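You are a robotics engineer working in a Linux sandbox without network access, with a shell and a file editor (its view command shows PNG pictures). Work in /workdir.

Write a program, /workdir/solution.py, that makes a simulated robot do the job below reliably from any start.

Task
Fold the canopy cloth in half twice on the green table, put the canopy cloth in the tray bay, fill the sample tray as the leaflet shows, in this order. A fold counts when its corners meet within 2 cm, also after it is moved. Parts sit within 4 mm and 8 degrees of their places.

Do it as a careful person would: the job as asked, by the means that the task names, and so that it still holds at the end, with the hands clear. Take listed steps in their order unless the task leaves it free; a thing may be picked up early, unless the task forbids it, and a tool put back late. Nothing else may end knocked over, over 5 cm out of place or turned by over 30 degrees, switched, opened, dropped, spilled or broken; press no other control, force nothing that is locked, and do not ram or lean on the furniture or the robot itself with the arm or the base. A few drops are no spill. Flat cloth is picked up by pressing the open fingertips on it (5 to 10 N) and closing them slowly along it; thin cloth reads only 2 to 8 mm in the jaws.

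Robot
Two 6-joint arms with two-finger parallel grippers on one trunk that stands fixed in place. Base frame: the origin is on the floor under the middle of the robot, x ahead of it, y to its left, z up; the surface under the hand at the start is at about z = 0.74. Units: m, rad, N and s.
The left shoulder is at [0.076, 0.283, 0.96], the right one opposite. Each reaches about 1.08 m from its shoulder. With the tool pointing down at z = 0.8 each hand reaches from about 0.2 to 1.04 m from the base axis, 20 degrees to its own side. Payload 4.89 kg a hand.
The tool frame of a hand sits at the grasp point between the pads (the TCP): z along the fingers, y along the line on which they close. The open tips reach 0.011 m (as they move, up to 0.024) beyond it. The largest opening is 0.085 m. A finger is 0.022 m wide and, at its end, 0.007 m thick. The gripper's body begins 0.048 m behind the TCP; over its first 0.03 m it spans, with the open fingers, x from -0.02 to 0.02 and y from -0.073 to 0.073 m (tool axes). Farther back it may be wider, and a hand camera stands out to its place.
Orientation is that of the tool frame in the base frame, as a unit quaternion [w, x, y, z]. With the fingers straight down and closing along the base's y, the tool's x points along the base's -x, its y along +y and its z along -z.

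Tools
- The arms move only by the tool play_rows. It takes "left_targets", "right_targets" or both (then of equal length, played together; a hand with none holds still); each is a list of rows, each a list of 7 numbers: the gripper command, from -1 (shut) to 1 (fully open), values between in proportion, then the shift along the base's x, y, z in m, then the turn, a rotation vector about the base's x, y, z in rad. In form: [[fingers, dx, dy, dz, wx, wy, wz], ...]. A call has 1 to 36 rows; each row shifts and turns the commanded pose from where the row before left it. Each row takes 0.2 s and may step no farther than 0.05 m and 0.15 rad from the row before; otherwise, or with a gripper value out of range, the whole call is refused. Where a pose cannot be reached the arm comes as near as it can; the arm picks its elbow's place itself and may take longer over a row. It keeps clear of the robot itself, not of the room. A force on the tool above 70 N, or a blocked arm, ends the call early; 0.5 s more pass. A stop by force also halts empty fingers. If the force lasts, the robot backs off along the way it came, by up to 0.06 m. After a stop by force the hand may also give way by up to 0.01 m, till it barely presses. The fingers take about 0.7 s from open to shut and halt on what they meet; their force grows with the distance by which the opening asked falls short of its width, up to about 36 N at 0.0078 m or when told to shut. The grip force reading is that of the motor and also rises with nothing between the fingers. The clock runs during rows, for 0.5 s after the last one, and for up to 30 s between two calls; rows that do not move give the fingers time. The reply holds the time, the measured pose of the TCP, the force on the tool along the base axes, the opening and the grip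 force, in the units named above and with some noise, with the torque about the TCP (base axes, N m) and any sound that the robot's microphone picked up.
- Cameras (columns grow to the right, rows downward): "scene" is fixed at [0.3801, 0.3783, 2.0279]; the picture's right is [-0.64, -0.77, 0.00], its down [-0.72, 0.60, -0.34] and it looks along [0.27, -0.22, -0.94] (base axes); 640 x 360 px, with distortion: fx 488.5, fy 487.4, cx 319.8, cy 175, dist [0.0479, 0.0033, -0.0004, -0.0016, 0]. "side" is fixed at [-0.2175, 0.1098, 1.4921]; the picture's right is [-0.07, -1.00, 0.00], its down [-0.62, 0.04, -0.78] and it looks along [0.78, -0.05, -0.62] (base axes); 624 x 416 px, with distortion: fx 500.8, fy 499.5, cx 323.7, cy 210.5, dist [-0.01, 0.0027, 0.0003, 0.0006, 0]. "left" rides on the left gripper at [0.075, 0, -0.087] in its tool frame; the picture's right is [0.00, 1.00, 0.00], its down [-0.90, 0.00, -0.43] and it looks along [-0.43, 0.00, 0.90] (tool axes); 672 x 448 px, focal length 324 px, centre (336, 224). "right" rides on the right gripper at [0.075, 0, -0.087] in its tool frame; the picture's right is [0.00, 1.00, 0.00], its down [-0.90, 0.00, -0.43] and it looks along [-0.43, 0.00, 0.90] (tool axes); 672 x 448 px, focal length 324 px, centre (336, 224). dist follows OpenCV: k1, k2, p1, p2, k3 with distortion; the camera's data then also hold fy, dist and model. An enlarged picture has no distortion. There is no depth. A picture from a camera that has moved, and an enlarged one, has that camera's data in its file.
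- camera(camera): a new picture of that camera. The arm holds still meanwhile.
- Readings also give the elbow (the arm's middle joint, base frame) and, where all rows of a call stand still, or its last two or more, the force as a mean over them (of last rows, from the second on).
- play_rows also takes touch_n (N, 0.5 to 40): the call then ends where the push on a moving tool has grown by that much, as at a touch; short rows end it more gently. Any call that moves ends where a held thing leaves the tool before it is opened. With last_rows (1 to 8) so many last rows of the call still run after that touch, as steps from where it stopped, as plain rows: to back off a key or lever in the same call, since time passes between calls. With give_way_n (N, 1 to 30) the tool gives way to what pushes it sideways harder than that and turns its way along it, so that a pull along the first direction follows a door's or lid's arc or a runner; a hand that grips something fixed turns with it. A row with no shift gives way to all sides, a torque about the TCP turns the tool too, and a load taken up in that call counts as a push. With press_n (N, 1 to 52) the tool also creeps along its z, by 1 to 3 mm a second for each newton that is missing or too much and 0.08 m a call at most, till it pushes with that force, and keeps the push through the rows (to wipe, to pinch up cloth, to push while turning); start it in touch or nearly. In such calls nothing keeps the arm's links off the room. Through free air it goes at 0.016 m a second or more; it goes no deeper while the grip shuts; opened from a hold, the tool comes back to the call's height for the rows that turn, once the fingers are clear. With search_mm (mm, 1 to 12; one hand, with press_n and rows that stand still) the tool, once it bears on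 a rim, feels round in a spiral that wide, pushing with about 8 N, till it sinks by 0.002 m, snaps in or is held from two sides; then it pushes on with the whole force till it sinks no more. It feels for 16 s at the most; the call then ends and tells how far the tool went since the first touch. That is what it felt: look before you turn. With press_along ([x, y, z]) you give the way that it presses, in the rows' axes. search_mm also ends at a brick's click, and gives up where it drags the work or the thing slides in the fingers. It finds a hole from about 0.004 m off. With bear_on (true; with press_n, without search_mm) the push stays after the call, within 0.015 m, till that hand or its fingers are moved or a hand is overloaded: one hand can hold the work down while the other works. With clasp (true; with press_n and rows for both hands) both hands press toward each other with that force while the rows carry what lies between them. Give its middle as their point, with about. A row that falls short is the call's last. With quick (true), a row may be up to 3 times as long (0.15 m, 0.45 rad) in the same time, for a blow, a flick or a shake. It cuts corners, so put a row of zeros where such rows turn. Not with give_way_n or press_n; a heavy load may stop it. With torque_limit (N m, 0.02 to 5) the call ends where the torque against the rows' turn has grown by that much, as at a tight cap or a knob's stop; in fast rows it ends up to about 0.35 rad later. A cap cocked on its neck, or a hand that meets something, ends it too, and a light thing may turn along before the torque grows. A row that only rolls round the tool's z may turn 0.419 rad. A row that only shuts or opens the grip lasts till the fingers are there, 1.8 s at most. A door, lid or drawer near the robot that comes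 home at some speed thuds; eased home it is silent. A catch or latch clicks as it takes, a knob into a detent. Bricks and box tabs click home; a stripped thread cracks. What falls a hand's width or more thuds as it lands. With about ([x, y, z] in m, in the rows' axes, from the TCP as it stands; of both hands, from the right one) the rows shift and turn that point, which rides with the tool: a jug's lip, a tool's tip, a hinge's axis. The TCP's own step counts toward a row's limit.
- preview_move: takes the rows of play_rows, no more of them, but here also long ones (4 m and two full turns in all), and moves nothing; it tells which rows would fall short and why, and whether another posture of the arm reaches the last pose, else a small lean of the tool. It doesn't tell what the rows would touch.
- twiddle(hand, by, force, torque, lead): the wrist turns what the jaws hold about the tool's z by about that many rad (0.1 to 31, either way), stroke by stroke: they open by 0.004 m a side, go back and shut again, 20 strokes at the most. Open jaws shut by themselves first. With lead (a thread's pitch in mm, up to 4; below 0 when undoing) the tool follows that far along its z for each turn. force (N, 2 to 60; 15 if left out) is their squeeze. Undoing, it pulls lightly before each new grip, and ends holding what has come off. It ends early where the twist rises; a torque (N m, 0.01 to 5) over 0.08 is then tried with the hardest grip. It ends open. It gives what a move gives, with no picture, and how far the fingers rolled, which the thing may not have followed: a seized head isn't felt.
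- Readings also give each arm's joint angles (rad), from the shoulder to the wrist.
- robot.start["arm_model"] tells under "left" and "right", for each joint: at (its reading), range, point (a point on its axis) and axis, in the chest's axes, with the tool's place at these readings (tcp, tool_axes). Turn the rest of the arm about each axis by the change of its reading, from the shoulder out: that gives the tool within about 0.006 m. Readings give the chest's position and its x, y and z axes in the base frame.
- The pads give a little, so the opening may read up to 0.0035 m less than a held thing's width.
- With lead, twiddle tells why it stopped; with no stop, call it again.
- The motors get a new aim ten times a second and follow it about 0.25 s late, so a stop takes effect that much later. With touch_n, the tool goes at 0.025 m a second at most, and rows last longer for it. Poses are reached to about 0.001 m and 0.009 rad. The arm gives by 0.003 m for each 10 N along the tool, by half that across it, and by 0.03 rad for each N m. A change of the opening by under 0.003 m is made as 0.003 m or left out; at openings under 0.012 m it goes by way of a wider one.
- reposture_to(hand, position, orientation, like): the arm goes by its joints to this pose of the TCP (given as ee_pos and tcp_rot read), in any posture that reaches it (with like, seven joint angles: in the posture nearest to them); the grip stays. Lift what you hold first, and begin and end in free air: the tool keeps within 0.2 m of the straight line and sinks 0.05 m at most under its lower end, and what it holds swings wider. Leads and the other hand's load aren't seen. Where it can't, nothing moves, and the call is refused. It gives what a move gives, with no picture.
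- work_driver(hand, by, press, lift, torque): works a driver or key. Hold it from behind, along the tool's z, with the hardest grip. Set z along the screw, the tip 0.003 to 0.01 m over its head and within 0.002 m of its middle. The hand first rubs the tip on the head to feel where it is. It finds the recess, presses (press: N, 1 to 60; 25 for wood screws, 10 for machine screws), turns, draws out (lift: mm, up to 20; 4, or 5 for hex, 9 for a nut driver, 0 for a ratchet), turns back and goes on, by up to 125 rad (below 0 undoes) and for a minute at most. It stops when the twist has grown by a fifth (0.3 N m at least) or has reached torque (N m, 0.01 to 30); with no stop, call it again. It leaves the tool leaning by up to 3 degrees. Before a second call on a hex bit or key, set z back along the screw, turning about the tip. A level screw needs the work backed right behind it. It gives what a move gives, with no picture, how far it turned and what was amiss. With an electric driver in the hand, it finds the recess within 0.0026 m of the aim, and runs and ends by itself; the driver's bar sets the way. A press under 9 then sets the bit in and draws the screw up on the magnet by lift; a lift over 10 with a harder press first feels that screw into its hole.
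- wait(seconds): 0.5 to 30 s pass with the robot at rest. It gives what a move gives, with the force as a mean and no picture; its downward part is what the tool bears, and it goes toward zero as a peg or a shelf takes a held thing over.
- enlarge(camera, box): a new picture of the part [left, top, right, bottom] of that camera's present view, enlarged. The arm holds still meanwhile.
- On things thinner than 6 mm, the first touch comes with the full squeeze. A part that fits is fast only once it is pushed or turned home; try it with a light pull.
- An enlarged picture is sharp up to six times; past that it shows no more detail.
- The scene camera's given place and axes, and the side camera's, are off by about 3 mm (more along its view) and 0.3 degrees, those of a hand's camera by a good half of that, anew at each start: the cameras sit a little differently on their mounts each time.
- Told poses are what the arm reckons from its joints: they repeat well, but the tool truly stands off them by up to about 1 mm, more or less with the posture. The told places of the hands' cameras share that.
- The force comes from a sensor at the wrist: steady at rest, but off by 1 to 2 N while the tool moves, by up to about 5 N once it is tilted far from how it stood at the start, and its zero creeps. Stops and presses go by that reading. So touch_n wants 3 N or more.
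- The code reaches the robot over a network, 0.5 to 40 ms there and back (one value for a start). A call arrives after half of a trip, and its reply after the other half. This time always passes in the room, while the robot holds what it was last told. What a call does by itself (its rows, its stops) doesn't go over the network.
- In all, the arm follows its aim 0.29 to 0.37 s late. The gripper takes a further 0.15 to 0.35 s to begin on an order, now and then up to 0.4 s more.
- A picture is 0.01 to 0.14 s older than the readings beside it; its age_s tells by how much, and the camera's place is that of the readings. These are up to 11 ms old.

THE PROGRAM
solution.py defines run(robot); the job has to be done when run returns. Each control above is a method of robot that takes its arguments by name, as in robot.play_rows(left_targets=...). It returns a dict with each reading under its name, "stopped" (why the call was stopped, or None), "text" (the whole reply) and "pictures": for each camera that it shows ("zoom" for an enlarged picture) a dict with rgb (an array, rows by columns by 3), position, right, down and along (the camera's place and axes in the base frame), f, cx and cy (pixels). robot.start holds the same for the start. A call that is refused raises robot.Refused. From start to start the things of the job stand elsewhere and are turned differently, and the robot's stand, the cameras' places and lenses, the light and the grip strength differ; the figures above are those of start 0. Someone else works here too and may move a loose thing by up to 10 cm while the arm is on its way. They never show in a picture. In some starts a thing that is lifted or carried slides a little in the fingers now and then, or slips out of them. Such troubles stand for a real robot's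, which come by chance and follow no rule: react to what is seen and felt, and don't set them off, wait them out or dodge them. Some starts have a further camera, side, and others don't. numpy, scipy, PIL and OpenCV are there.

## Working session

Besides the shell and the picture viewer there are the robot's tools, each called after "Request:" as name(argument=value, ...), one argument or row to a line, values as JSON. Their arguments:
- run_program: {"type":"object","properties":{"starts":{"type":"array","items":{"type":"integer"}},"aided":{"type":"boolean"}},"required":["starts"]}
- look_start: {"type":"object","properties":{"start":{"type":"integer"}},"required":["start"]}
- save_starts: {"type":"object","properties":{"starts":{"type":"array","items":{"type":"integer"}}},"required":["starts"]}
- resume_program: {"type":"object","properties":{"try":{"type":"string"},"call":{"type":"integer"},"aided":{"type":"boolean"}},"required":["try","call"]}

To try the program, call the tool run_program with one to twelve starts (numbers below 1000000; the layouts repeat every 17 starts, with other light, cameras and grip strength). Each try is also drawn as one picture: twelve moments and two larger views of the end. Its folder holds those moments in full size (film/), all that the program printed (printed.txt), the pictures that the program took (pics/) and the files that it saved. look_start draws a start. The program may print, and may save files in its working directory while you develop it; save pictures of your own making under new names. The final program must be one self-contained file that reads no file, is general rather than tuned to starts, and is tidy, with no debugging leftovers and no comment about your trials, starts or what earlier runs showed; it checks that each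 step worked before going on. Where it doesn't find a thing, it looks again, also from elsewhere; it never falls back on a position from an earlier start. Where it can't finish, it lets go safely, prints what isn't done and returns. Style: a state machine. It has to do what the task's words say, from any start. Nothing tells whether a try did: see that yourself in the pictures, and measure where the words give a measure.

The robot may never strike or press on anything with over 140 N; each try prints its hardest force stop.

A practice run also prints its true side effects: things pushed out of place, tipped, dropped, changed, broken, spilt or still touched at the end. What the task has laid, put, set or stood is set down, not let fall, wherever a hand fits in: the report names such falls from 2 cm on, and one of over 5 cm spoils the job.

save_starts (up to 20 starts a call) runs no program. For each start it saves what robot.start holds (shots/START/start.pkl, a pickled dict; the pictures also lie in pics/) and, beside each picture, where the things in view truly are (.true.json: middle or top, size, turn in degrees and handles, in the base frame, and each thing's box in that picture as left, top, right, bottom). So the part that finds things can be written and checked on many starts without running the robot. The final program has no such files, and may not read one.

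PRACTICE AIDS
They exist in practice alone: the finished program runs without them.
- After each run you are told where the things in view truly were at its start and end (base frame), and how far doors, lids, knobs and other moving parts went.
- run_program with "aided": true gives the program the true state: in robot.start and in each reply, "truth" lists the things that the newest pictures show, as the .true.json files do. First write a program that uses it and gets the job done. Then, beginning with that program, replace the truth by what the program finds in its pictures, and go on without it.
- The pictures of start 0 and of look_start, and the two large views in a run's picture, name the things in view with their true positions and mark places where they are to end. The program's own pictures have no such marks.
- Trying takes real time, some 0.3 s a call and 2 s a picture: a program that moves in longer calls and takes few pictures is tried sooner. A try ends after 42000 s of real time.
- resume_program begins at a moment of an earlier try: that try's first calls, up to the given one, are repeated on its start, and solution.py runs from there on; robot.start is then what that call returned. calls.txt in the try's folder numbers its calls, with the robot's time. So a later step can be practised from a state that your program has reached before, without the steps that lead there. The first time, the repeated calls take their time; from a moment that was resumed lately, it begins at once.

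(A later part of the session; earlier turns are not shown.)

Request:
run_program(
  starts=[312,319,313,314,316,320,322,311,317,318,309,315],
  aided=true,
)

```text
start 312: the program ran to its end; ended at 1057 s after 507 calls; force stops 0; side effects: none; picture: runs/037_start312/film.png
truly, at the start (base frame, m): canopy cloth middle [0.784, 0.128, 0.756], its own corners [[0.689, 0.229, 0.755], [0.759, 0.154, 0.741], [0.863, 0.103, 0.741], [0.861, 0.182, 0.741]], 30% lying open; green table top [0.94, 0.06, 0.74], turned -90.0 degrees; tray bay top [0.914, -0.165, 0.745], turned -90.0 degrees; red sample handle middle [0.823, -0.316, 0.779], turned 77.0 degrees; black sample handle middle [0.977, -0.372, 0.779], turned 117.0 degrees; blue sample handle middle [1.109, -0.384, 0.779], turned 71.0 degrees; yellow sample handle middle [0.832, -0.481, 0.779], turned 143.0 degrees; black sample runner middle [0.872, -0.379, 0.762], turned -173.0 degrees; white sample runner middle [0.626, -0.341, 0.762], turned 176.0 degrees; brown sample knob middle [0.725, -0.351, 0.759], turned 71.0 degrees; pink sample knob middle [1.009, -0.441, 0.759], turned 51.0 degrees; brown sample ferrule middle [0.643, -0.446, 0.767], turned 158.0 degrees; gold sample ferrule middle [0.762, -0.453, 0.767], turned -124.0 degrees; silver sample finial middle [0.788, -0.394, 0.755], turned 73.0 degrees; teal sample finial middle [1.04, -0.328, 0.755], turned -17.0 degrees; sample tray middle [0.822, -0.165, 0.752], turned -90.0 degrees
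truly, at the end (base frame, m): canopy cloth middle [0.776, 0.155, 0.742], its own corners [[0.903, 0.296, 0.741], [0.645, 0.25, 0.741], [0.627, 0.02, 0.741], [0.913, 0.018, 0.742]], 89% lying open; green table top [0.94, 0.06, 0.74], turned -90.0 degrees; tray bay top [0.914, -0.165, 0.745], turned -90.0 degrees; red sample handle middle [0.823, -0.316, 0.779], turned 77.0 degrees; black sample handle middle [0.977, -0.372, 0.779], turned 117.0 degrees; blue sample handle middle [1.109, -0.384, 0.779], turned 71.0 degrees; yellow sample handle middle [0.832, -0.481, 0.779], turned 143.0 degrees; black sample runner middle [0.872, -0.379, 0.762], turned -173.0 degrees; white sample runner middle [0.626, -0.341, 0.762], turned 176.0 degrees; brown sample knob middle [0.725, -0.351, 0.759], turned 71.0 degrees; pink sample knob middle [1.009, -0.441, 0.759], turned 51.0 degrees; brown sample ferrule middle [0.643, -0.446, 0.767], turned 158.0 degrees; gold sample ferrule middle [0.762, -0.453, 0.767], turned -124.0 degrees; silver sample finial middle [0.788, -0.394, 0.755], turned 73.0 degrees; teal sample finial middle [1.04, -0.328, 0.755], turned -17.0 degrees
0.29 s 0.30 s 0.34 P2 0.75 s 0.54 s 0.53 P2 0.58 s 0.51 s 0.53 P1 0.38 s 0.39 P2 0.51 s 0.51 P2 0.94/20 i 0.93/19 P2 0.93/20 i 0.93/19 P2 0.94/19 i 0.94/19 P2 0.94/19 i 0.93/21 P2 0.91/22 i 0.93/23 TIMEOUT

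start 319: the program ran to its end; ended at 479 s after 233 calls; force stops 0; side effects: none; picture: runs/037_start319/film.png
truly, at the start (base frame, m): canopy cloth middle [0.786, 0.164, 0.755], its own corners [[0.693, 0.246, 0.75], [0.749, 0.184, 0.741], [0.86, 0.074, 0.741], [0.874, 0.23, 0.741]], 30% lying open; green table top [0.94, 0.11, 0.74], turned -90.0 degrees; tray bay top [0.914, -0.115, 0.745], turned -90.0 degrees; red sample handle middle [1.101, -0.28, 0.779], turned 7.0 degrees; black sample handle middle [0.761, -0.376, 0.779], turned -84.0 degrees; blue sample handle middle [0.839, -0.284, 0.779], turned -156.0 degrees; yellow sample handle middle [0.946, -0.316, 0.779], turned 156.0 degrees; black sample runner middle [0.92, -0.416, 0.762], turned 129.0 degrees; white sample runner middle [0.64, -0.269, 0.762], turned 38.0 degrees; brown sample knob middle [0.647, -0.419, 0.759], turned 22.0 degrees; pink sample knob middle [1.031, -0.316, 0.759], turned 139.0 degrees; brown sample ferrule middle [0.866, -0.45, 0.767], turned -27.0 degrees; gold sample ferrule middle [0.767, -0.454, 0.767], turned 173.0 degrees; silver sample finial middle [0.703, -0.287, 0.755], turned 145.0 degrees; teal sample finial middle [0.848, -0.367, 0.755], turned 15.0 degrees; sample tray middle [0.822, -0.115, 0.752], turned -90.0 degrees
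truly, at the end (base frame, m): canopy cloth middle [0.911, -0.106, 0.751], its own corners [[0.847, -0.055, 0.75], [0.841, -0.044, 0.749], [0.84, -0.047, 0.748], [0.843, -0.048, 0.746]], 25% lying open; green table top [0.94, 0.11, 0.74], turned -90.0 degrees; tray bay top [0.914, -0.115, 0.745], turned -90.0 degrees; red sample handle middle [1.101, -0.28, 0.779], turned 7.0 degrees; black sample handle middle [0.761, -0.376, 0.779], turned -84.0 degrees; blue sample handle middle [0.839, -0.284, 0.779], turned -156.0 degrees; yellow sample handle middle [0.946, -0.316, 0.779], turned 156.0 degrees; black sample runner middle [0.92, -0.416, 0.762], turned 129.0 degrees; white sample runner middle [0.64, -0.269, 0.762], turned 38.0 degrees; brown sample knob middle [0.647, -0.419, 0.759], turned 22.0 degrees; pink sample knob middle [1.031, -0.316, 0.759], turned 139.0 degrees; brown sample ferrule middle [0.866, -0.45, 0.767], turned -27.0 degrees; gold sample ferrule middle [0.767, -0.454, 0.767], turned 173.0 degrees; silver sample finial middle [0.703, -0.287, 0.755], turned 145.0 degrees; teal sample finial middle [0.848, -0.367, 0.755], turned 15.0 degrees; sample tray middle [0.822, -0.115, 0.752], turned -90.0 degrees
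0.29 s 0.43 s 0.42 P1 0.51 s 0.59 P2 0.69 s 0.59 s 0.53 P2 0.99/10 i 1.00/7 fold_once 0.51 [15,20,284] e 0.50 [16,21,284] fold_again 0.27 [3,5,12] e 0.27 [1,4,12] stow 0.26 [3,4,13]

start 313: the program ran to its end; ended at 367 s after 187 calls; force stops 0; side effects: none; picture: runs/037_start313/film.png
truly, at the start (base frame, m): canopy cloth middle [0.867, 0.306, 0.755], its own corners [[0.902, 0.443, 0.752], [0.865, 0.335, 0.741], [0.891, 0.23, 0.741], [0.977, 0.305, 0.741]], 32% lying open; green table top [0.919, 0.156, 0.74], turned -135.0 degrees; tray bay top [0.742, 0.015, 0.745], turned -135.0 degrees; red sample handle middle [0.583, -0.14, 0.779], turned 33.0 degrees; black sample handle middle [0.636, -0.096, 0.779], turned -8.0 degrees; blue sample handle middle [0.667, -0.209, 0.779], turned 162.0 degrees; yellow sample handle middle [0.746, -0.257, 0.779], turned 125.0 degrees; black sample runner middle [0.532, -0.21, 0.762], turned 45.0 degrees; white sample runner middle [0.423, 0.084, 0.762], turned 35.0 degrees; brown sample knob middle [0.376, 0.043, 0.759], turned 165.0 degrees; pink sample knob middle [0.449, -0.109, 0.759], turned -178.0 degrees; brown sample ferrule middle [0.528, -0.104, 0.767], turned -115.0 degrees; gold sample ferrule middle [0.548, -0.023, 0.767], turned 74.0 degrees; silver sample finial middle [0.387, -0.033, 0.755], turned 16.0 degrees; teal sample finial middle [0.505, 0.055, 0.755], turned -88.0 degrees; sample tray middle [0.677, 0.08, 0.752], turned -135.0 degrees
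truly, at the end (base frame, m): canopy cloth middle [0.744, 0.017, 0.748], its own corners [[0.754, 0.111, 0.747], [0.747, 0.11, 0.746], [0.743, 0.111, 0.751], [0.731, 0.096, 0.747]], 26% lying open; green table top [0.919, 0.156, 0.74], turned -135.0 degrees; tray bay top [0.742, 0.015, 0.745], turned -135.0 degrees; red sample handle middle [0.583, -0.14, 0.779], turned 33.0 degrees; black sample handle middle [0.636, -0.096, 0.779], turned -8.0 degrees; blue sample handle middle [0.667, -0.209, 0.779], turned 162.0 degrees; yellow sample handle middle [0.746, -0.257, 0.779], turned 125.0 degrees; black sample runner middle [0.532, -0.21, 0.762], turned 45.0 degrees; white sample runner middle [0.423, 0.084, 0.762], turned 35.0 degrees; brown sample knob middle [0.376, 0.043, 0.759], turned 165.0 degrees; pink sample knob middle [0.449, -0.109, 0.759], turned -178.0 degrees; brown sample ferrule middle [0.528, -0.104, 0.767], turned -115.0 degrees; gold sample ferrule middle [0.548, -0.023, 0.767], turned 74.0 degrees; silver sample finial middle [0.387, -0.033, 0.755], turned 16.0 degrees; teal sample finial middle [0.505, 0.055, 0.755], turned -88.0 degrees; leaflet middle [0.962, -0.073, 0.873], turned -136.0 degrees
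0.31 P2 0.71 s 0.65 P2 0.99/9 i 1.00/7 fold_once 0.51 [4,9,281] e 0.49 [6,21,276] fold_again 0.26 [5,12,28] e 0.26 [6,12,28] stow 0.26 [6,7,27]

start 314: the program ran to its end; ended at 634 s after 297 calls; force stops 0; side effects: none; picture: runs/037_start314/film.png
truly, at the start (base frame, m): canopy cloth middle [0.855, 0.336, 0.754], its own corners [[0.868, 0.47, 0.755], [0.853, 0.372, 0.741], [0.878, 0.284, 0.741], [0.919, 0.327, 0.755]], 29% lying open; green table top [0.919, 0.156, 0.74], turned -135.0 degrees; tray bay top [0.742, 0.015, 0.745], turned -135.0 degrees; red sample handle middle [0.655, -0.324, 0.779], turned 114.0 degrees; black sample handle middle [0.508, -0.145, 0.779], turned -13.0 degrees; blue sample handle middle [0.468, -0.042, 0.779], turned 61.0 degrees; yellow sample handle middle [0.598, -0.061, 0.779], turned 39.0 degrees; black sample runner middle [0.548, 0.004, 0.762], turned -20.0 degrees; white sample runner middle [0.448, 0.106, 0.762], turned -155.0 degrees; brown sample knob middle [0.417, 0.032, 0.759], turned 147.0 degrees; pink sample knob middle [0.638, -0.147, 0.759], turned -177.0 degrees; brown sample ferrule middle [0.351, 0.026, 0.767], turned -139.0 degrees; gold sample ferrule middle [0.4, -0.088, 0.767], turned 138.0 degrees; silver sample finial middle [0.43, -0.128, 0.755], turned -17.0 degrees; teal sample finial middle [0.56, -0.109, 0.755], turned 6.0 degrees; sample tray middle [0.677, 0.08, 0.752], turned -135.0 degrees
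truly, at the end (base frame, m): canopy cloth middle [0.744, 0.016, 0.749], its own corners [[0.744, 0.103, 0.765], [0.749, 0.109, 0.748], [0.747, 0.112, 0.749], [0.749, 0.112, 0.749]], 25% lying open; green table top [0.919, 0.156, 0.74], turned -135.0 degrees; tray bay top [0.742, 0.015, 0.745], turned -135.0 degrees; red sample handle middle [0.655, -0.324, 0.779], turned 114.0 degrees; black sample handle middle [0.508, -0.145, 0.779], turned -13.0 degrees; blue sample handle middle [0.468, -0.042, 0.779], turned 61.0 degrees; yellow sample handle middle [0.598, -0.061, 0.779], turned 39.0 degrees; black sample runner middle [0.548, 0.004, 0.762], turned -20.0 degrees; white sample runner middle [0.448, 0.106, 0.762], turned -155.0 degrees; brown sample knob middle [0.417, 0.032, 0.759], turned 147.0 degrees; pink sample knob middle [0.638, -0.147, 0.759], turned -177.0 degrees; brown sample ferrule middle [0.351, 0.026, 0.767], turned -139.0 degrees; gold sample ferrule middle [0.4, -0.088, 0.767], turned 138.0 degrees; silver sample finial middle [0.43, -0.128, 0.755], turned -17.0 degrees; teal sample finial middle [0.56, -0.109, 0.755], turned 6.0 degrees; leaflet middle [0.91, -0.154, 0.873], turned -132.0 degrees
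0.28 P2 0.35 s 0.35 s 0.36 P1 0.55 s 0.55 P2 0.49 s 0.48 P2 0.45 s 0.48 P2 0.94/26 s 0.78 P2 0.98/19 i 1.00/10 fold_once 0.51 [5,17,287] e 0.50 [6,20,282] fold_again 0.26 [2,4,20] e 0.26 [3,4,22] stow 0.27 [2,3,19]

start 316: the program ran to its end; ended at 550 s after 281 calls; force stops 0; side effects: none; picture: runs/037_start316/film.png
truly, at the start (base frame, m): canopy cloth middle [0.903, 0.192, 0.753], its own corners [[0.789, 0.27, 0.752], [0.871, 0.213, 0.741], [0.988, 0.176, 0.741], [1.013, 0.239, 0.741]], 32% lying open; green table top [0.94, 0.11, 0.74], turned -90.0 degrees; tray bay top [0.914, -0.115, 0.745], turned -90.0 degrees; red sample handle middle [0.819, -0.395, 0.779], turned 138.0 degrees; black sample handle middle [0.967, -0.445, 0.779], turned -94.0 degrees; blue sample handle middle [0.989, -0.307, 0.779], turned -140.0 degrees; yellow sample handle middle [1.104, -0.302, 0.779], turned 36.0 degrees; black sample runner middle [0.731, -0.279, 0.762], turned 95.0 degrees; white sample runner middle [0.615, -0.287, 0.762], turned 84.0 degrees; brown sample knob middle [0.692, -0.429, 0.759], turned -9.0 degrees; pink sample knob middle [0.906, -0.38, 0.759], turned 137.0 degrees; brown sample ferrule middle [0.907, -0.274, 0.767], turned 55.0 degrees; gold sample ferrule middle [0.759, -0.42, 0.767], turned -65.0 degrees; silver sample finial middle [0.702, -0.372, 0.755], turned -88.0 degrees; teal sample finial middle [0.638, -0.379, 0.755], turned -31.0 degrees
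truly, at the end (base frame, m): canopy cloth middle [0.914, -0.111, 0.752], its own corners [[0.864, -0.051, 0.751], [0.849, -0.044, 0.769], [0.837, -0.046, 0.746], [0.848, -0.054, 0.748]], 25% lying open; green table top [0.94, 0.11, 0.74], turned -90.0 degrees; tray bay top [0.914, -0.115, 0.745], turned -90.0 degrees; red sample handle middle [0.819, -0.395, 0.779], turned 138.0 degrees; black sample handle middle [0.967, -0.445, 0.779], turned -94.0 degrees; blue sample handle middle [0.989, -0.307, 0.779], turned -140.0 degrees; yellow sample handle middle [1.104, -0.302, 0.779], turned 36.0 degrees; black sample runner middle [0.731, -0.279, 0.762], turned 95.0 degrees; white sample runner middle [0.615, -0.287, 0.762], turned 84.0 degrees; brown sample knob middle [0.692, -0.429, 0.759], turned -9.0 degrees; pink sample knob middle [0.906, -0.38, 0.759], turned 137.0 degrees; brown sample ferrule middle [0.907, -0.274, 0.767], turned 55.0 degrees; gold sample ferrule middle [0.759, -0.42, 0.767], turned -65.0 degrees; silver sample finial middle [0.702, -0.372, 0.755], turned -88.0 degrees; sample tray middle [0.822, -0.115, 0.752], turned -90.0 degrees; leaflet middle [1.139, -0.039, 0.873], turned -91.0 degrees
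0.31 s 0.36 P2 0.76 s 0.67 s 0.65 P2 0.95/21 i 0.98/15 P2 1.00/9 i 1.01/8 fold_once 0.52 [1,13,282] e 0.50 [4,13,280] fold_again 0.27 [17,18,34] e 0.27 [16,17,33] stow 0.27 [14,17,28]

start 320: the program ran to its end; ended at 705 s after 316 calls; force stops 0; side effects: none; picture: runs/037_start320/film.png
truly, at the start (base frame, m): canopy cloth middle [0.855, 0.323, 0.757], its own corners [[0.837, 0.448, 0.749], [0.862, 0.363, 0.741], [0.87, 0.272, 0.74], [0.867, 0.35, 0.76]], 27% lying open; green table top [0.919, 0.156, 0.74], turned -135.0 degrees; tray bay top [0.742, 0.015, 0.745], turned -135.0 degrees; red sample handle middle [0.693, -0.318, 0.779], turned -78.0 degrees; black sample handle middle [0.533, -0.115, 0.779], turned 53.0 degrees; blue sample handle middle [0.562, -0.016, 0.779], turned 55.0 degrees; yellow sample handle middle [0.758, -0.183, 0.779], turned -113.0 degrees; black sample runner middle [0.356, -0.057, 0.762], turned -93.0 degrees; white sample runner middle [0.473, 0.028, 0.762], turned -132.0 degrees; brown sample knob middle [0.565, -0.179, 0.759], turned 141.0 degrees; pink sample knob middle [0.453, -0.035, 0.759], turned 64.0 degrees; brown sample ferrule middle [0.75, -0.262, 0.767], turned 175.0 degrees; gold sample ferrule middle [0.354, 0.02, 0.767], turned -73.0 degrees; silver sample finial middle [0.663, -0.162, 0.755], turned -125.0 degrees; teal sample finial middle [0.427, 0.073, 0.755], turned -88.0 degrees; sample tray middle [0.677, 0.08, 0.752], turned -135.0 degrees
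truly, at the end (base frame, m): canopy cloth middle [0.842, 0.321, 0.745], its own corners [[0.697, 0.259, 0.747], [0.927, 0.355, 0.752], [1.007, 0.291, 0.741], [0.817, 0.177, 0.741]], 57% lying open; green table top [0.919, 0.156, 0.74], turned -135.0 degrees; tray bay top [0.733, 0.009, 0.745], turned -131.0 degrees; red sample handle middle [0.693, -0.318, 0.779], turned -78.0 degrees; black sample handle middle [0.533, -0.115, 0.779], turned 53.0 degrees; blue sample handle middle [0.562, -0.016, 0.779], turned 55.0 degrees; yellow sample handle middle [0.758, -0.183, 0.779], turned -113.0 degrees; black sample runner middle [0.356, -0.057, 0.762], turned -93.0 degrees; white sample runner middle [0.473, 0.028, 0.762], turned -132.0 degrees; brown sample knob middle [0.565, -0.179, 0.759], turned 141.0 degrees; pink sample knob middle [0.453, -0.035, 0.759], turned 64.0 degrees; brown sample ferrule middle [0.75, -0.262, 0.767], turned 175.0 degrees; gold sample ferrule middle [0.354, 0.02, 0.767], turned -73.0 degrees; silver sample finial middle [0.663, -0.162, 0.755], turned -125.0 degrees; teal sample finial middle [0.427, 0.073, 0.755], turned -88.0 degrees; sample tray middle [0.663, 0.069, 0.752], turned -131.0 degrees
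Not done: the cloth could not be spread out
0.26 P2 0.58 s 0.58 P2 0.74 s 0.62 s 0.54 P2 0.46 s 0.47 P2 0.82 s 0.62 P2 0.43 s 0.44 P2 0.91/16 i 0.97/6 miss 0.27 s 0.26 s 0.26 P1 0.35 s 0.39 P2 0.67 s 0.58 miss 0.59 miss finish

start 322: the program ran to its end; ended at 723 s after 348 calls; force stops 0; side effects: none; picture: runs/037_start322/film.png
truly, at the start (base frame, m): canopy cloth middle [0.856, 0.357, 0.768], its own corners [[0.902, 0.456, 0.741], [0.872, 0.356, 0.741], [0.859, 0.284, 0.758], [0.848, 0.375, 0.768]], 18% lying open; green table top [0.919, 0.156, 0.74], turned -135.0 degrees; tray bay top [0.742, 0.015, 0.745], turned -135.0 degrees; red sample handle middle [0.714, -0.298, 0.779], turned -30.0 degrees; black sample handle middle [0.761, -0.237, 0.779], turned -44.0 degrees; blue sample handle middle [0.596, -0.11, 0.779], turned 130.0 degrees; yellow sample handle middle [0.494, -0.04, 0.779], turned 11.0 degrees; black sample runner middle [0.446, -0.111, 0.762], turned 22.0 degrees; white sample runner middle [0.437, 0.074, 0.762], turned 102.0 degrees; brown sample knob middle [0.382, -0.059, 0.759], turned -112.0 degrees; pink sample knob middle [0.678, -0.223, 0.759], turned -121.0 degrees; brown sample ferrule middle [0.529, 0.011, 0.767], turned 102.0 degrees; gold sample ferrule middle [0.491, -0.136, 0.767], turned -121.0 degrees; silver sample finial middle [0.661, -0.154, 0.755], turned 119.0 degrees; teal sample finial middle [0.548, -0.22, 0.755], turned -91.0 degrees; sample tray middle [0.677, 0.08, 0.752], turned -135.0 degrees
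truly, at the end (base frame, m): canopy cloth middle [0.745, 0.016, 0.75], its own corners [[0.738, 0.103, 0.748], [0.727, 0.097, 0.754], [0.743, 0.113, 0.748], [0.744, 0.11, 0.746]], 25% lying open; green table top [0.919, 0.156, 0.74], turned -135.0 degrees; tray bay top [0.742, 0.015, 0.745], turned -135.0 degrees; red sample handle middle [0.714, -0.298, 0.779], turned -30.0 degrees; black sample handle middle [0.761, -0.237, 0.779], turned -44.0 degrees; blue sample handle middle [0.596, -0.11, 0.779], turned 130.0 degrees; yellow sample handle middle [0.494, -0.04, 0.779], turned 11.0 degrees; black sample runner middle [0.446, -0.111, 0.762], turned 22.0 degrees; white sample runner middle [0.437, 0.074, 0.762], turned 102.0 degrees; brown sample knob middle [0.382, -0.059, 0.759], turned -112.0 degrees; pink sample knob middle [0.678, -0.223, 0.759], turned -121.0 degrees; brown sample ferrule middle [0.529, 0.011, 0.767], turned 102.0 degrees; gold sample ferrule middle [0.491, -0.136, 0.767], turned -121.0 degrees; silver sample finial middle [0.661, -0.154, 0.755], turned 119.0 degrees; teal sample finial middle [0.548, -0.22, 0.755], turned -91.0 degrees; leaflet middle [0.969, -0.078, 0.873], turned -133.0 degrees
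0.17 s 0.21 s 0.22 P1 0.29 s 0.30 P2 0.50 s 0.48 miss 0.49 P2 0.62 s 0.58 P2 0.57 s 0.51 s 0.51 P1 0.28 s 0.29 P2 0.85/29 s 0.65 P2 0.98/11 i 0.99/11 fold_once 0.51 [5,19,285] e 0.50 [5,17,285] fold_again 0.26 [6,10,26] e 0.26 [6,12,29] stow 0.27 [4,9,23]

start 311: the program ran to its end; ended at 827 s after 386 calls; force stops 0; side effects: none; picture: runs/037_start311/film.png
truly, at the start (base frame, m): canopy cloth middle [0.959, 0.318, 0.757], its own corners [[0.966, 0.44, 0.755], [0.948, 0.347, 0.74], [0.988, 0.199, 0.741], [1.022, 0.279, 0.741]], 25% lying open; green table top [0.919, 0.226, 0.74], turned -135.0 degrees; tray bay top [0.742, 0.086, 0.745], turned -135.0 degrees; red sample handle middle [0.66, -0.118, 0.779], turned -19.0 degrees; black sample handle middle [0.615, -0.228, 0.779], turned -118.0 degrees; blue sample handle middle [0.512, -0.061, 0.779], turned 170.0 degrees; yellow sample handle middle [0.813, -0.202, 0.779], turned 166.0 degrees; black sample runner middle [0.685, -0.054, 0.762], turned -63.0 degrees; white sample runner middle [0.337, 0.037, 0.762], turned 76.0 degrees; brown sample knob middle [0.436, 0.164, 0.759], turned 157.0 degrees; pink sample knob middle [0.475, 0.019, 0.759], turned -177.0 degrees; brown sample ferrule middle [0.77, -0.122, 0.767], turned 119.0 degrees; gold sample ferrule middle [0.62, -0.052, 0.767], turned 113.0 degrees; silver sample finial middle [0.557, 0.025, 0.755], turned -83.0 degrees; teal sample finial middle [0.543, 0.08, 0.755], turned -37.0 degrees; sample tray middle [0.677, 0.151, 0.752], turned -135.0 degrees
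truly, at the end (base frame, m): canopy cloth middle [0.744, 0.086, 0.75], its own corners [[0.741, 0.167, 0.765], [0.754, 0.173, 0.751], [0.742, 0.187, 0.751], [0.723, 0.157, 0.748]], 25% lying open; green table top [0.919, 0.226, 0.74], turned -135.0 degrees; tray bay top [0.742, 0.086, 0.745], turned -135.0 degrees; red sample handle middle [0.66, -0.118, 0.779], turned -19.0 degrees; black sample handle middle [0.615, -0.228, 0.779], turned -118.0 degrees; blue sample handle middle [0.512, -0.061, 0.779], turned 170.0 degrees; yellow sample handle middle [0.813, -0.202, 0.779], turned 166.0 degrees; black sample runner middle [0.685, -0.054, 0.762], turned -63.0 degrees; white sample runner middle [0.337, 0.037, 0.762], turned 76.0 degrees; brown sample knob middle [0.436, 0.164, 0.759], turned 157.0 degrees; pink sample knob middle [0.475, 0.019, 0.759], turned -177.0 degrees; brown sample ferrule middle [0.77, -0.122, 0.767], turned 119.0 degrees; gold sample ferrule middle [0.62, -0.052, 0.767], turned 113.0 degrees; silver sample finial middle [0.557, 0.025, 0.755], turned -83.0 degrees; sample tray middle [0.677, 0.151, 0.752], turned -135.0 degrees; leaflet middle [0.995, 0.003, 0.873], turned -133.0 degrees
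0.24 s 0.26 P2 0.67 s 0.49 s 0.51 P2 0.35 s 0.36 s 0.36 P1 0.37 s 0.39 P2 0.47 s 0.46 P2 0.76 s 0.59 P2 0.93/18 i 0.94/18 P2 0.97/11 i 0.96/8 fold_once 0.50 [19,23,298] e 0.48 [19,31,282] e 0.49 [19,29,282] fold_again 0.26 [19,22,34] e 0.26 [20,25,36] stow 0.26 [18,20,36]

start 317: the program ran to its end; ended at 548 s after 278 calls; force stops 0; side effects: none; picture: runs/037_start317/film.png
truly, at the start (base frame, m): canopy cloth middle [0.814, 0.281, 0.756], its own corners [[0.703, 0.323, 0.755], [0.779, 0.283, 0.741], [0.927, 0.242, 0.741], [0.862, 0.366, 0.741]], 29% lying open; green table top [0.94, 0.16, 0.74], turned -90.0 degrees; tray bay top [0.914, -0.065, 0.745], turned -90.0 degrees; red sample handle middle [0.827, -0.284, 0.779], turned -22.0 degrees; black sample handle middle [0.846, -0.395, 0.779], turned -105.0 degrees; blue sample handle middle [1.041, -0.317, 0.779], turned 147.0 degrees; yellow sample handle middle [0.737, -0.295, 0.779], turned 110.0 degrees; black sample runner middle [0.651, -0.222, 0.762], turned -122.0 degrees; white sample runner middle [0.69, -0.395, 0.762], turned -133.0 degrees; brown sample knob middle [0.743, -0.212, 0.759], turned 147.0 degrees; pink sample knob middle [0.763, -0.362, 0.759], turned 59.0 degrees; brown sample ferrule middle [1.084, -0.158, 0.767], turned 42.0 degrees; gold sample ferrule middle [0.89, -0.323, 0.767], turned 150.0 degrees; silver sample finial middle [0.972, -0.262, 0.755], turned 139.0 degrees; teal sample finial middle [0.947, -0.322, 0.755], turned -58.0 degrees; sample tray middle [0.822, -0.065, 0.752], turned -90.0 degrees
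truly, at the end (base frame, m): canopy cloth middle [0.913, -0.064, 0.748], its own corners [[0.849, 0.003, 0.746], [0.847, 0.002, 0.745], [0.847, 0.003, 0.766], [0.851, 0.004, 0.748]], 25% lying open; green table top [0.94, 0.16, 0.74], turned -90.0 degrees; tray bay top [0.914, -0.065, 0.745], turned -90.0 degrees; red sample handle middle [0.827, -0.284, 0.779], turned -22.0 degrees; black sample handle middle [0.846, -0.395, 0.779], turned -105.0 degrees; blue sample handle middle [1.041, -0.317, 0.779], turned 147.0 degrees; yellow sample handle middle [0.737, -0.295, 0.779], turned 110.0 degrees; black sample runner middle [0.651, -0.222, 0.762], turned -122.0 degrees; white sample runner middle [0.69, -0.395, 0.762], turned -133.0 degrees; brown sample knob middle [0.743, -0.212, 0.759], turned 147.0 degrees; pink sample knob middle [0.763, -0.362, 0.759], turned 59.0 degrees; brown sample ferrule middle [1.084, -0.158, 0.767], turned 42.0 degrees; gold sample ferrule middle [0.89, -0.323, 0.767], turned 150.0 degrees; silver sample finial middle [0.972, -0.262, 0.755], turned 139.0 degrees; teal sample finial middle [0.947, -0.322, 0.755], turned -58.0 degrees; sample tray middle [0.822, -0.065, 0.752], turned -90.0 degrees
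0.28 s 0.32 P2 0.53 s 0.54 P2 0.94/20 i 0.98/14 P2 0.98/15 i 1.00/10 fold_once 0.51 [3,17,283] e 0.50 [3,17,279] fold_again 0.26 [1,2,20] e 0.26 [1,7,25] stow 0.27 [2,3,21]

start 318: the program ran to its end; ended at 906 s after 394 calls; force stops 0; side effects: none; picture: runs/037_start318/film.png
truly, at the start (base frame, m): canopy cloth middle [0.837, 0.172, 0.753], its own corners [[0.78, 0.297, 0.753], [0.806, 0.197, 0.741], [0.887, 0.073, 0.741], [0.869, 0.187, 0.765]], 31% lying open; green table top [0.94, 0.06, 0.74], turned -90.0 degrees; tray bay top [0.914, -0.165, 0.745], turned -90.0 degrees; red sample handle middle [0.79, -0.483, 0.779], turned -53.0 degrees; black sample handle middle [0.904, -0.315, 0.779], turned -157.0 degrees; blue sample handle middle [1.101, -0.35, 0.779], turned -49.0 degrees; yellow sample handle middle [0.97, -0.39, 0.779], turned 118.0 degrees; black sample runner middle [0.792, -0.376, 0.762], turned -40.0 degrees; white sample runner middle [0.614, -0.352, 0.762], turned 117.0 degrees; brown sample knob middle [0.928, -0.466, 0.759], turned -140.0 degrees; pink sample knob middle [0.881, -0.391, 0.759], turned 56.0 degrees; brown sample ferrule middle [0.694, -0.347, 0.767], turned 80.0 degrees; gold sample ferrule middle [0.675, -0.397, 0.767], turned -44.0 degrees; silver sample finial middle [0.851, -0.505, 0.755], turned 174.0 degrees; teal sample finial middle [0.694, -0.44, 0.755], turned 96.0 degrees
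truly, at the end (base frame, m): canopy cloth middle [0.785, 0.147, 0.742], its own corners [[0.659, 0.25, 0.742], [0.926, 0.284, 0.742], [0.924, 0.005, 0.746], [0.643, 0.016, 0.741]], 94% lying open; green table top [0.94, 0.06, 0.74], turned -90.0 degrees; tray bay top [0.914, -0.165, 0.745], turned -90.0 degrees; red sample handle middle [0.79, -0.483, 0.779], turned -53.0 degrees; black sample handle middle [0.904, -0.315, 0.779], turned -157.0 degrees; blue sample handle middle [1.101, -0.35, 0.779], turned -49.0 degrees; yellow sample handle middle [0.97, -0.39, 0.779], turned 118.0 degrees; black sample runner middle [0.792, -0.376, 0.762], turned -40.0 degrees; white sample runner middle [0.614, -0.352, 0.762], turned 117.0 degrees; brown sample knob middle [0.928, -0.466, 0.759], turned -140.0 degrees; pink sample knob middle [0.881, -0.391, 0.759], turned 56.0 degrees; brown sample ferrule middle [0.694, -0.347, 0.767], turned 80.0 degrees; gold sample ferrule middle [0.675, -0.397, 0.767], turned -44.0 degrees; silver sample finial middle [0.851, -0.505, 0.755], turned 174.0 degrees; teal sample finial middle [0.694, -0.44, 0.755], turned 96.0 degrees
Not done: the cloth could not be spread out
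0.31 s 0.35 P2 0.42 s 0.41 s 0.39 P2 0.59 s 0.50 P2 0.97/31 P2 0.97/30 P2 0.97/30 P2 0.97/30 P2 0.97/31 P2 0.94/35 P2 0.97/30 P2 0.97/32 P2 0.97/30 P2 0.98/30 P2 0.96/32 P2 0.96/31 P2 0.97/30 P2 0.97/30 P2 finish

start 309: the program ran to its end; ended at 373 s after 191 calls; force stops 0; side effects: none; picture: runs/037_start309/film.png
truly, at the start (base frame, m): canopy cloth middle [0.868, 0.273, 0.752], its own corners [[0.827, 0.409, 0.743], [0.867, 0.327, 0.741], [0.903, 0.246, 0.741], [0.921, 0.265, 0.761]], 36% lying open; green table top [0.919, 0.156, 0.74], turned -135.0 degrees; tray bay top [0.742, 0.015, 0.745], turned -135.0 degrees; red sample handle middle [0.436, -0.109, 0.779], turned -149.0 degrees; black sample handle middle [0.537, -0.058, 0.779], turned 105.0 degrees; blue sample handle middle [0.568, -0.255, 0.779], turned -21.0 degrees; yellow sample handle middle [0.533, -0.187, 0.779], turned 52.0 degrees; black sample runner middle [0.779, -0.248, 0.762], turned -97.0 degrees; white sample runner middle [0.529, 0.018, 0.762], turned -133.0 degrees; brown sample knob middle [0.472, -0.025, 0.759], turned -128.0 degrees; pink sample knob middle [0.382, 0.075, 0.759], turned -99.0 degrees; brown sample ferrule middle [0.618, -0.184, 0.767], turned 167.0 degrees; gold sample ferrule middle [0.712, -0.276, 0.767], turned -55.0 degrees; silver sample finial middle [0.639, -0.102, 0.755], turned 86.0 degrees; teal sample finial middle [0.36, 0.016, 0.755], turned -103.0 degrees; sample tray middle [0.677, 0.08, 0.752], turned -135.0 degrees
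truly, at the end (base frame, m): canopy cloth middle [0.744, 0.018, 0.749], its own corners [[0.747, 0.112, 0.749], [0.74, 0.112, 0.749], [0.739, 0.114, 0.746], [0.75, 0.107, 0.752]], 26% lying open; green table top [0.919, 0.156, 0.74], turned -135.0 degrees; tray bay top [0.742, 0.015, 0.745], turned -135.0 degrees; red sample handle middle [0.436, -0.109, 0.779], turned -149.0 degrees; black sample handle middle [0.537, -0.058, 0.779], turned 105.0 degrees; blue sample handle middle [0.568, -0.255, 0.779], turned -21.0 degrees; yellow sample handle middle [0.533, -0.187, 0.779], turned 52.0 degrees; black sample runner middle [0.779, -0.248, 0.762], turned -97.0 degrees; white sample runner middle [0.529, 0.018, 0.762], turned -133.0 degrees; brown sample knob middle [0.472, -0.025, 0.759], turned -128.0 degrees; pink sample knob middle [0.382, 0.075, 0.759], turned -99.0 degrees; brown sample ferrule middle [0.618, -0.184, 0.767], turned 167.0 degrees; gold sample ferrule middle [0.712, -0.276, 0.767], turned -55.0 degrees; silver sample finial middle [0.639, -0.102, 0.755], turned 86.0 degrees; teal sample finial middle [0.36, 0.016, 0.755], turned -103.0 degrees; leaflet middle [0.975, -0.065, 0.873], turned -137.0 degrees
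0.36 P2 0.53 s 0.49 P2 0.99/17 i 1.01/11 fold_once 0.52 [5,8,284] e 0.51 [4,7,286] fold_again 0.26 [4,5,11] e 0.27 [4,6,14] stow 0.27 [4,7,14]

start 315: the program ran to its end; ended at 379 s after 197 calls; force stops 0; side effects: none; picture: runs/037_start315/film.png
truly, at the start (base frame, m): canopy cloth middle [0.917, 0.247, 0.755], its own corners [[0.877, 0.364, 0.755], [0.899, 0.278, 0.741], [0.953, 0.126, 0.741], [1.012, 0.238, 0.741]], 29% lying open; green table top [0.919, 0.156, 0.74], turned -135.0 degrees; tray bay top [0.742, 0.015, 0.745], turned -135.0 degrees; red sample handle middle [0.675, -0.166, 0.779], turned -134.0 degrees; black sample handle middle [0.786, -0.304, 0.779], turned -126.0 degrees; blue sample handle middle [0.548, -0.143, 0.779], turned 45.0 degrees; yellow sample handle middle [0.682, -0.312, 0.779], turned 18.0 degrees; black sample runner middle [0.515, -0.036, 0.762], turned -27.0 degrees; white sample runner middle [0.473, -0.081, 0.762], turned -171.0 degrees; brown sample knob middle [0.417, -0.028, 0.759], turned 170.0 degrees; pink sample knob middle [0.48, 0.009, 0.759], turned -156.0 degrees; brown sample ferrule middle [0.4, 0.069, 0.767], turned -177.0 degrees; gold sample ferrule middle [0.569, -0.007, 0.767], turned -11.0 degrees; silver sample finial middle [0.603, -0.234, 0.755], turned -169.0 degrees; teal sample finial middle [0.566, -0.085, 0.755], turned -45.0 degrees; sample tray middle [0.677, 0.08, 0.752], turned -135.0 degrees
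truly, at the end (base frame, m): canopy cloth middle [0.741, 0.015, 0.749], its own corners [[0.724, 0.098, 0.749], [0.732, 0.107, 0.746], [0.744, 0.109, 0.763], [0.729, 0.096, 0.76]], 26% lying open; green table top [0.919, 0.156, 0.74], turned -135.0 degrees; tray bay top [0.737, 0.013, 0.745], turned -133.0 degrees; red sample handle middle [0.675, -0.166, 0.779], turned -134.0 degrees; black sample handle middle [0.786, -0.304, 0.779], turned -126.0 degrees; blue sample handle middle [0.548, -0.143, 0.779], turned 45.0 degrees; yellow sample handle middle [0.682, -0.312, 0.779], turned 18.0 degrees; black sample runner middle [0.515, -0.036, 0.762], turned -27.0 degrees; white sample runner middle [0.473, -0.081, 0.762], turned -171.0 degrees; brown sample knob middle [0.417, -0.028, 0.759], turned 170.0 degrees; pink sample knob middle [0.48, 0.009, 0.759], turned -156.0 degrees; brown sample ferrule middle [0.4, 0.069, 0.767], turned -177.0 degrees; gold sample ferrule middle [0.569, -0.007, 0.767], turned -11.0 degrees; silver sample finial middle [0.603, -0.234, 0.755], turned -169.0 degrees; teal sample finial middle [0.566, -0.085, 0.755], turned -45.0 degrees; sample tray middle [0.67, 0.075, 0.752], turned -133.0 degrees
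0.29 P2 0.80 s 0.67 P2 0.97/18 i 0.99/7 fold_once 0.51 [9,17,287] e 0.50 [17,23,281] fold_again 0.26 [11,12,27] e 0.27 [12,15,26] stow 0.27 [12,12,27]
```

```bash
cd /workdir
cat hist.py; for n in 313 316 322 311 317 315 314 319 309; do echo == $n; grep -E "SNAP|PINCHED" runs/037_start$n/notes.txt | tail -8 | sed 's/SNAP //; s/area.*sides/sd/; s/flaws.*//' | cut -d' ' -f1,3- | cut -c1-170; done
```

```text
import sys,re,ast,numpy as np
# per snap: each true corner's place/height and which corners were pinched since
for n in sys.argv[2].split(','):
    print('==',n);C=None;acts=[]
    for l in open('runs/%s_start%s/notes.txt'%(sys.argv[1],n)):
        if 'SNAP' in l:
            C=np.array(ast.literal_eval(l[l.index('[['):l.index(']]')+2]))
            print(l.split()[0].rjust(3),' '.join(acts).ljust(16),l.split()[3].split('-')[0][:6].ljust(6),' '.join('%4d,%4d,%2d'%tuple(c) for c in C),l[l.index('area'):].split()[0][4:],l[l.index('flaws')+6:].strip() if float(l[l.index('area')+4:].split()[0])>.84 else '');acts=[]
            if 'fold_once-' in l: break
        m=re.match(r"\d+ \d+ ([lr]) \[(.*?)\] F.* w([\d.]+) \['press_n', 'press_along'\]",l)
        if m and float(m[3])<8 and C is not None:
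            p=np.array(m[2].split(),float);d=np.linalg.norm(C[:,:2]-p[:2],axis=1);acts.append('%s%d:%d'%(m[1],d.argmin(),d.min()))
== 313
70 spread-inspect_flat [[-196, -22, 4], [-195, -301, 7], [82, -304, 9], [77, -28, 1]] top10 pairs[273, 276, 396] sd [281. 276. 282. 273.] 
112 smooth-inspect_flat [[-200, -16, 1], [-198, -299, 7], [81, -300, 7], [74, -18, 1]] top9 pairs[274, 279, 400] sd [280. 281. 280. 275.] 
123 PINCHED [[-199, -30, 1], [-199, -285, 7], [82, -285, 7], [75, -31, 1]] top31 pairs[255, 255, 380]
130 fold_once-inspect_strip [[-189, -138, 1], [-188, -142, 1], [92, -142, 1], [84, -138, 2]] top10 pairs[4, 9, 281] sd [285. 140. 282. 139.] 
138 bring_to_edge-inspect_edge [[74, -78, 1], [68, -78, 1], [79, -348, -21], [83, -353, -1]] top10 pairs[6, 21, 276] sd [142. 283. 139. 268.] 
160 fold_again-inspect_packet [[73, -201, 1], [68, -199, 1], [64, -190, 6], [46, -195, 3]] top16 pairs[5, 12, 28] sd [144. 143. 137. 143.] 
168 bring_to_edge-inspect_edge [[-75, -345, 0], [-71, -347, -4], [-67, -355, 3], [-48, -352, -1]] top14 pairs[6, 12, 28] sd [138. 142. 145. 143.] 
187 stow-inspect_bay [[144, -84, 7], [150, -88, 6], [152, -91, 11], [171, -89, 7]] top19 pairs[6, 7, 27] sd [139. 144. 147. 143.] 
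== 316
158 spread-inspect_flat [[-225, -307, 2], [49, -303, 11], [53, -25, 4], [-230, -30, 1]] top12 pairs[274, 277, 396] sd [273. 280. 287. 278.] 
204 smooth-inspect_flat [[-218, -330, 1], [56, -321, 10], [49, -37, 1], [-234, -50, 1]] top12 pairs[273, 281, 397] sd [272. 282. 287. 280.] 
215 PINCHED [[-218, -315, 1], [55, -308, 10], [51, -50, 1], [-234, -63, 1]] top29 pairs[253, 258, 379]
222 fold_once-inspect_strip [[-184, -141, 12], [84, -138, 1], [85, -137, 1], [-197, -141, 14]] top16 pairs[1, 13, 282] sd [281. 143. 288. 138.] 
230 bring_to_edge-inspect_edge [[-1, -94, 10], [9, -357, -9], [10, -360, -6], [-2, -81, 12]] top15 pairs[4, 13, 280] sd [140. 287. 139. 276.] 
252 fold_again-inspect_packet [[0, -222, 5], [3, -197, 19], [0, -188, 1], [-2, -205, 1]] top19 pairs[17, 18, 34] sd [144. 148. 144. 146.] 
261 bring_to_edge-inspect_edge [[-66, -332, 4], [-70, -358, 16], [-70, -363, -6], [-68, -348, 0]] top17 pairs[16, 17, 33] sd [142. 147. 145. 148.] 
281 stow-inspect_bay [[156, -81, 11], [149, -96, 29], [151, -108, 6], [159, -97, 8]] top29 pairs[14, 17, 28] sd [141. 146. 146. 149.] 
== 322
223 spread-inspect_flat [[98, -290, 1], [84, -18, 1], [-196, -30, 2], [-178, -305, 1]] top12 pairs[272, 276, 392] sd [276. 270. 286. 277.] 
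273 smooth-inspect_flat [[107, -271, 1], [81, -9, 1], [-197, -29, 2], [-171, -312, 1]] top10 pairs[263, 279, 394] sd [276. 270. 285. 281.] 
284 PINCHED [[111, -250, 1], [85, -25, 1], [-197, -43, 3], [-168, -297, 1]] top32 pairs[227, 256, 372]
291 fold_once-inspect_strip [[94, -159, 11], [89, -141, 7], [-190, -140, 3], [-186, -141, 1]] top13 pairs[5, 19, 285] sd [284. 138. 285. 138.] 
299 bring_to_edge-inspect_edge [[59, -357, 2], [76, -352, -2], [78, -72, 3], [77, -77, 1]] top13 pairs[5, 17, 285] sd [139. 282. 139. 279.] 
321 fold_again-inspect_packet [[62, -182, 2], [53, -182, 7], [79, -184, 4], [78, -189, 1]] top21 pairs[6, 10, 26] sd [140. 143. 140. 146.] 
329 bring_to_edge-inspect_edge [[-56, -347, 0], [-46, -350, 6], [-72, -346, 1], [-72, -340, -2]] top18 pairs[6, 12, 29] sd [142. 147. 142. 141.] 
348 stow-inspect_bay [[164, -84, 8], [176, -88, 14], [154, -88, 8], [155, -85, 6]] top22 pairs[4, 9, 23] sd [142. 147. 145. 145.] 
== 311
305 smooth-inspect_flat [[117, -317, 15], [-152, -316, 1], [-165, -37, 1], [109, -44, 1]] top15 pairs[269, 273, 397] sd [275. 270. 279. 272.] 
316 PINCHED [[118, -293, 23], [-150, -303, 1], [-168, -56, 1], [112, -58, 1]] top29 pairs[237, 247, 372]
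323 fold_once-inspect_strip [[107, -158, 3], [-171, -140, 6], [-190, -140, 4], [92, -141, 5]] top15 pairs[19, 23, 298] sd [281. 133. 292. 136.] 
331 bring_to_edge-inspect_edge [[71, -338, -23], [53, -90, 6], [51, -70, 3], [89, -350, 0]] top12 pairs[19, 31, 282] sd [136. 281. 137. 267.] 
337 bring_to_edge-inspect_edge [[65, -342, -21], [79, -88, 6], [79, -69, 3], [84, -351, 0]] top15 pairs[19, 29, 282] sd [136. 279. 138. 276.] 
359 fold_again-inspect_packet [[74, -203, 24], [86, -207, 6], [87, -187, 4], [55, -194, 2]] top24 pairs[19, 22, 34] sd [140. 141. 140. 143.] 
367 bring_to_edge-inspect_edge [[-58, -342, 25], [-72, -338, 5], [-73, -357, 1], [-38, -351, 1]] top25 pairs[20, 25, 36] sd [141. 143. 141. 143.] 
386 stow-inspect_bay [[170, -82, 25], [157, -77, 11], [155, -95, 11], [190, -88, 8]] top25 pairs[18, 20, 36] sd [141. 144. 140. 145.] 
== 317
152 spread-inspect_flat [[-210, -12, 1], [-222, -283, 12], [52, -305, 8], [53, -27, 9]] top12 pairs[263, 271, 392] sd [281. 279. 278. 268.] 
202 smooth-inspect_flat [[-211, -3, 1], [-222, -284, 12], [53, -303, 8], [57, -21, 8]] top12 pairs[269, 276, 399] sd [279. 281. 280. 274.] 
213 PINCHED [[-213, -15, 1], [-224, -268, 12], [53, -288, 8], [59, -35, 8]] top30 pairs[253, 253, 381]
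220 fold_once-inspect_strip [[-190, -139, 3], [-191, -140, 0], [92, -139, 1], [81, -141, 14]] top14 pairs[3, 17, 283] sd [279. 140. 283. 139.] 
228 bring_to_edge-inspect_edge [[56, -66, 2], [54, -65, 0], [63, -344, -12], [63, -341, 5]] top10 pairs[3, 17, 279] sd [142. 280. 138. 274.] 
250 fold_again-inspect_packet [[62, -191, 1], [61, -190, 0], [60, -182, 18], [62, -190, 2]] top18 pairs[1, 2, 20] sd [143. 143. 141. 143.] 
258 bring_to_edge-inspect_edge [[-70, -336, -4], [-67, -333, -9], [-69, -347, 12], [-70, -337, -3]] top15 pairs[1, 7, 25] sd [141. 145. 141. 145.] 
278 stow-inspect_bay [[156, -79, 6], [157, -81, 5], [156, -81, 26], [155, -77, 8]] top26 pairs[2, 3, 21] sd [146. 145. 142. 141.] 
== 315
72 spread-inspect_flat [[-181, -39, 1], [-162, -296, 6], [116, -278, 8], [93, -23, 2]] top14 pairs[256, 258, 381] sd [278. 264. 284. 281.] 
122 smooth-inspect_flat [[-185, -36, 1], [-167, -296, 6], [114, -278, 7], [90, -1, 1]] top9 pairs[260, 277, 391] sd [280. 275. 281. 279.] 
133 PINCHED [[-184, -49, 1], [-163, -280, 6], [119, -252, 7], [93, -14, 1]] top31 pairs[232, 240, 369]
140 fold_once-inspect_strip [[-188, -159, 3], [-186, -142, 1], [98, -148, 1], [89, -143, 1]] top13 pairs[9, 17, 287] sd [285. 138. 287. 142.] 
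148 bring_to_edge-inspect_edge [[58, -67, 3], [75, -69, 1], [81, -339, -20], [85, -346, 1]] top12 pairs[17, 23, 281] sd [139. 284. 142. 277.] 
170 fold_again-inspect_packet [[56, -187, 2], [74, -187, 1], [81, -187, 13], [66, -188, 9]] top17 pairs[11, 12, 27] sd [140. 142. 145. 143.] 
178 bring_to_edge-inspect_edge [[-48, -347, -1], [-65, -342, -7], [-72, -345, 10], [-58, -346, 6]] top16 pairs[12, 15, 26] sd [146. 147. 142. 140.] 
197 stow-inspect_bay [[178, -89, 9], [166, -90, 6], [156, -83, 23], [176, -84, 20]] top23 pairs[12, 12, 27] sd [150. 147. 145. 140.] 
== 314
172 spread-inspect_flat [[76, -277, 7], [-191, -271, 1], [-192, 1, 5], [80, -9, 11]] top14 pairs[267, 268, 386] sd [268. 280. 288. 275.] 
222 smooth-inspect_flat [[80, -278, 6], [-200, -275, 1], [-196, 7, 4], [84, -5, 9]] top9 pairs[272, 279, 396] sd [270. 277. 288. 281.] 
233 PINCHED [[79, -266, 5], [-203, -261, 1], [-198, -6, 4], [83, -18, 9]] top28 pairs[248, 255, 379]
240 fold_once-inspect_strip [[96, -149, 1], [-186, -140, 5], [-191, -140, 7], [90, -138, 12]] top12 pairs[5, 17, 287] sd [281. 139. 287. 141.] 
248 bring_to_edge-inspect_edge [[75, -354, -16], [82, -82, 5], [82, -77, 7], [81, -359, 2]] top10 pairs[6, 20, 282] sd [141. 287. 139. 270.] 
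270 fold_again-inspect_packet [[75, -196, 22], [83, -199, 4], [84, -196, 5], [83, -194, 4]] top22 pairs[2, 4, 20] sd [142. 144. 140. 142.] 
278 bring_to_edge-inspect_edge [[-63, -352, 21], [-73, -350, 2], [-74, -353, 3], [-72, -355, 2]] top21 pairs[3, 4, 22] sd [140. 142. 143. 145.] 
297 stow-inspect_bay [[163, -85, 25], [155, -86, 8], [155, -89, 9], [153, -88, 9]] top25 pairs[2, 3, 19] sd [143. 145. 146. 145.] 
== 319
110 spread-inspect_flat [[53, -294, 1], [49, -20, 9], [-220, -26, 15], [-221, -296, 2]] top15 pairs[269, 270, 386] sd [274. 278. 283. 279.] 
156 smooth-inspect_flat [[62, -280, 1], [51, -17, 9], [-223, -20, 13], [-216, -299, 2]] top13 pairs[263, 274, 388] sd [275. 276. 284. 282.] 
167 PINCHED [[61, -266, 1], [54, -32, 9], [-222, -33, 13], [-219, -285, 2]] top30 pairs[234, 252, 372]
174 fold_once-inspect_strip [[90, -157, 10], [81, -140, 16], [-194, -145, 14], [-189, -139, 1]] top18 pairs[15, 20, 284] sd [280. 145. 287. 135.] 
182 bring_to_edge-inspect_edge [[-8, -358, -3], [8, -350, 8], [1, -75, 14], [8, -80, 1]] top17 pairs[16, 21, 284] sd [141. 280. 138. 277.] 
204 fold_again-inspect_packet [[-6, -194, 4], [4, -190, 3], [6, -192, 3], [4, -196, 1]] top16 pairs[3, 5, 12] sd [143. 147. 145. 144.] 
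213 bring_to_edge-inspect_edge [[-60, -351, 0], [-71, -353, -4], [-70, -352, -4], [-69, -348, -5]] top16 pairs[1, 4, 12] sd [144. 144. 143. 149.] 
233 stow-inspect_bay [[162, -90, 10], [151, -96, 9], [154, -97, 8], [155, -94, 6]] top26 pairs[3, 4, 13] sd [141. 144. 142. 146.] 
== 309
70 spread-inspect_flat [[76, -22, 3], [-201, -32, 3], [-186, -309, 5], [90, -290, 1]] top11 pairs[269, 277, 389] sd [281. 267. 285. 278.] 
116 smooth-inspect_flat [[74, -10, 5], [-203, -28, 4], [-189, -310, 5], [90, -289, 1]] top7 pairs[278, 279, 399] sd [280. 273. 285. 283.] 
127 PINCHED [[75, -22, 6], [-205, -44, 4], [-191, -297, 5], [89, -276, 1]] top28 pairs[254, 254, 382]
134 fold_once-inspect_strip [[88, -139, 6], [-190, -141, 5], [-197, -139, 1], [83, -140, 5]] top8 pairs[5, 8, 284] sd [285. 139. 288. 143.] 
142 bring_to_edge-inspect_edge [[79, -355, 6], [81, -75, 5], [82, -70, 1], [78, -353, 4]] top8 pairs[4, 7, 286] sd [141. 290. 141. 277.] 
164 fold_again-inspect_packet [[90, -193, 3], [86, -191, 3], [88, -188, 1], [89, -198, 5]] top16 pairs[4, 5, 11] sd [142. 141. 144. 144.] 
172 bring_to_edge-inspect_edge [[-70, -354, 0], [-66, -355, -1], [-68, -356, -9], [-69, -349, 3]] top14 pairs[4, 6, 14] sd [145. 146. 142. 143.] 
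191 stow-inspect_bay [[154, -89, 9], [159, -94, 9], [158, -96, 6], [155, -84, 12]] top20 pairs[4, 7, 14] sd [148. 145. 145. 144.] 
```

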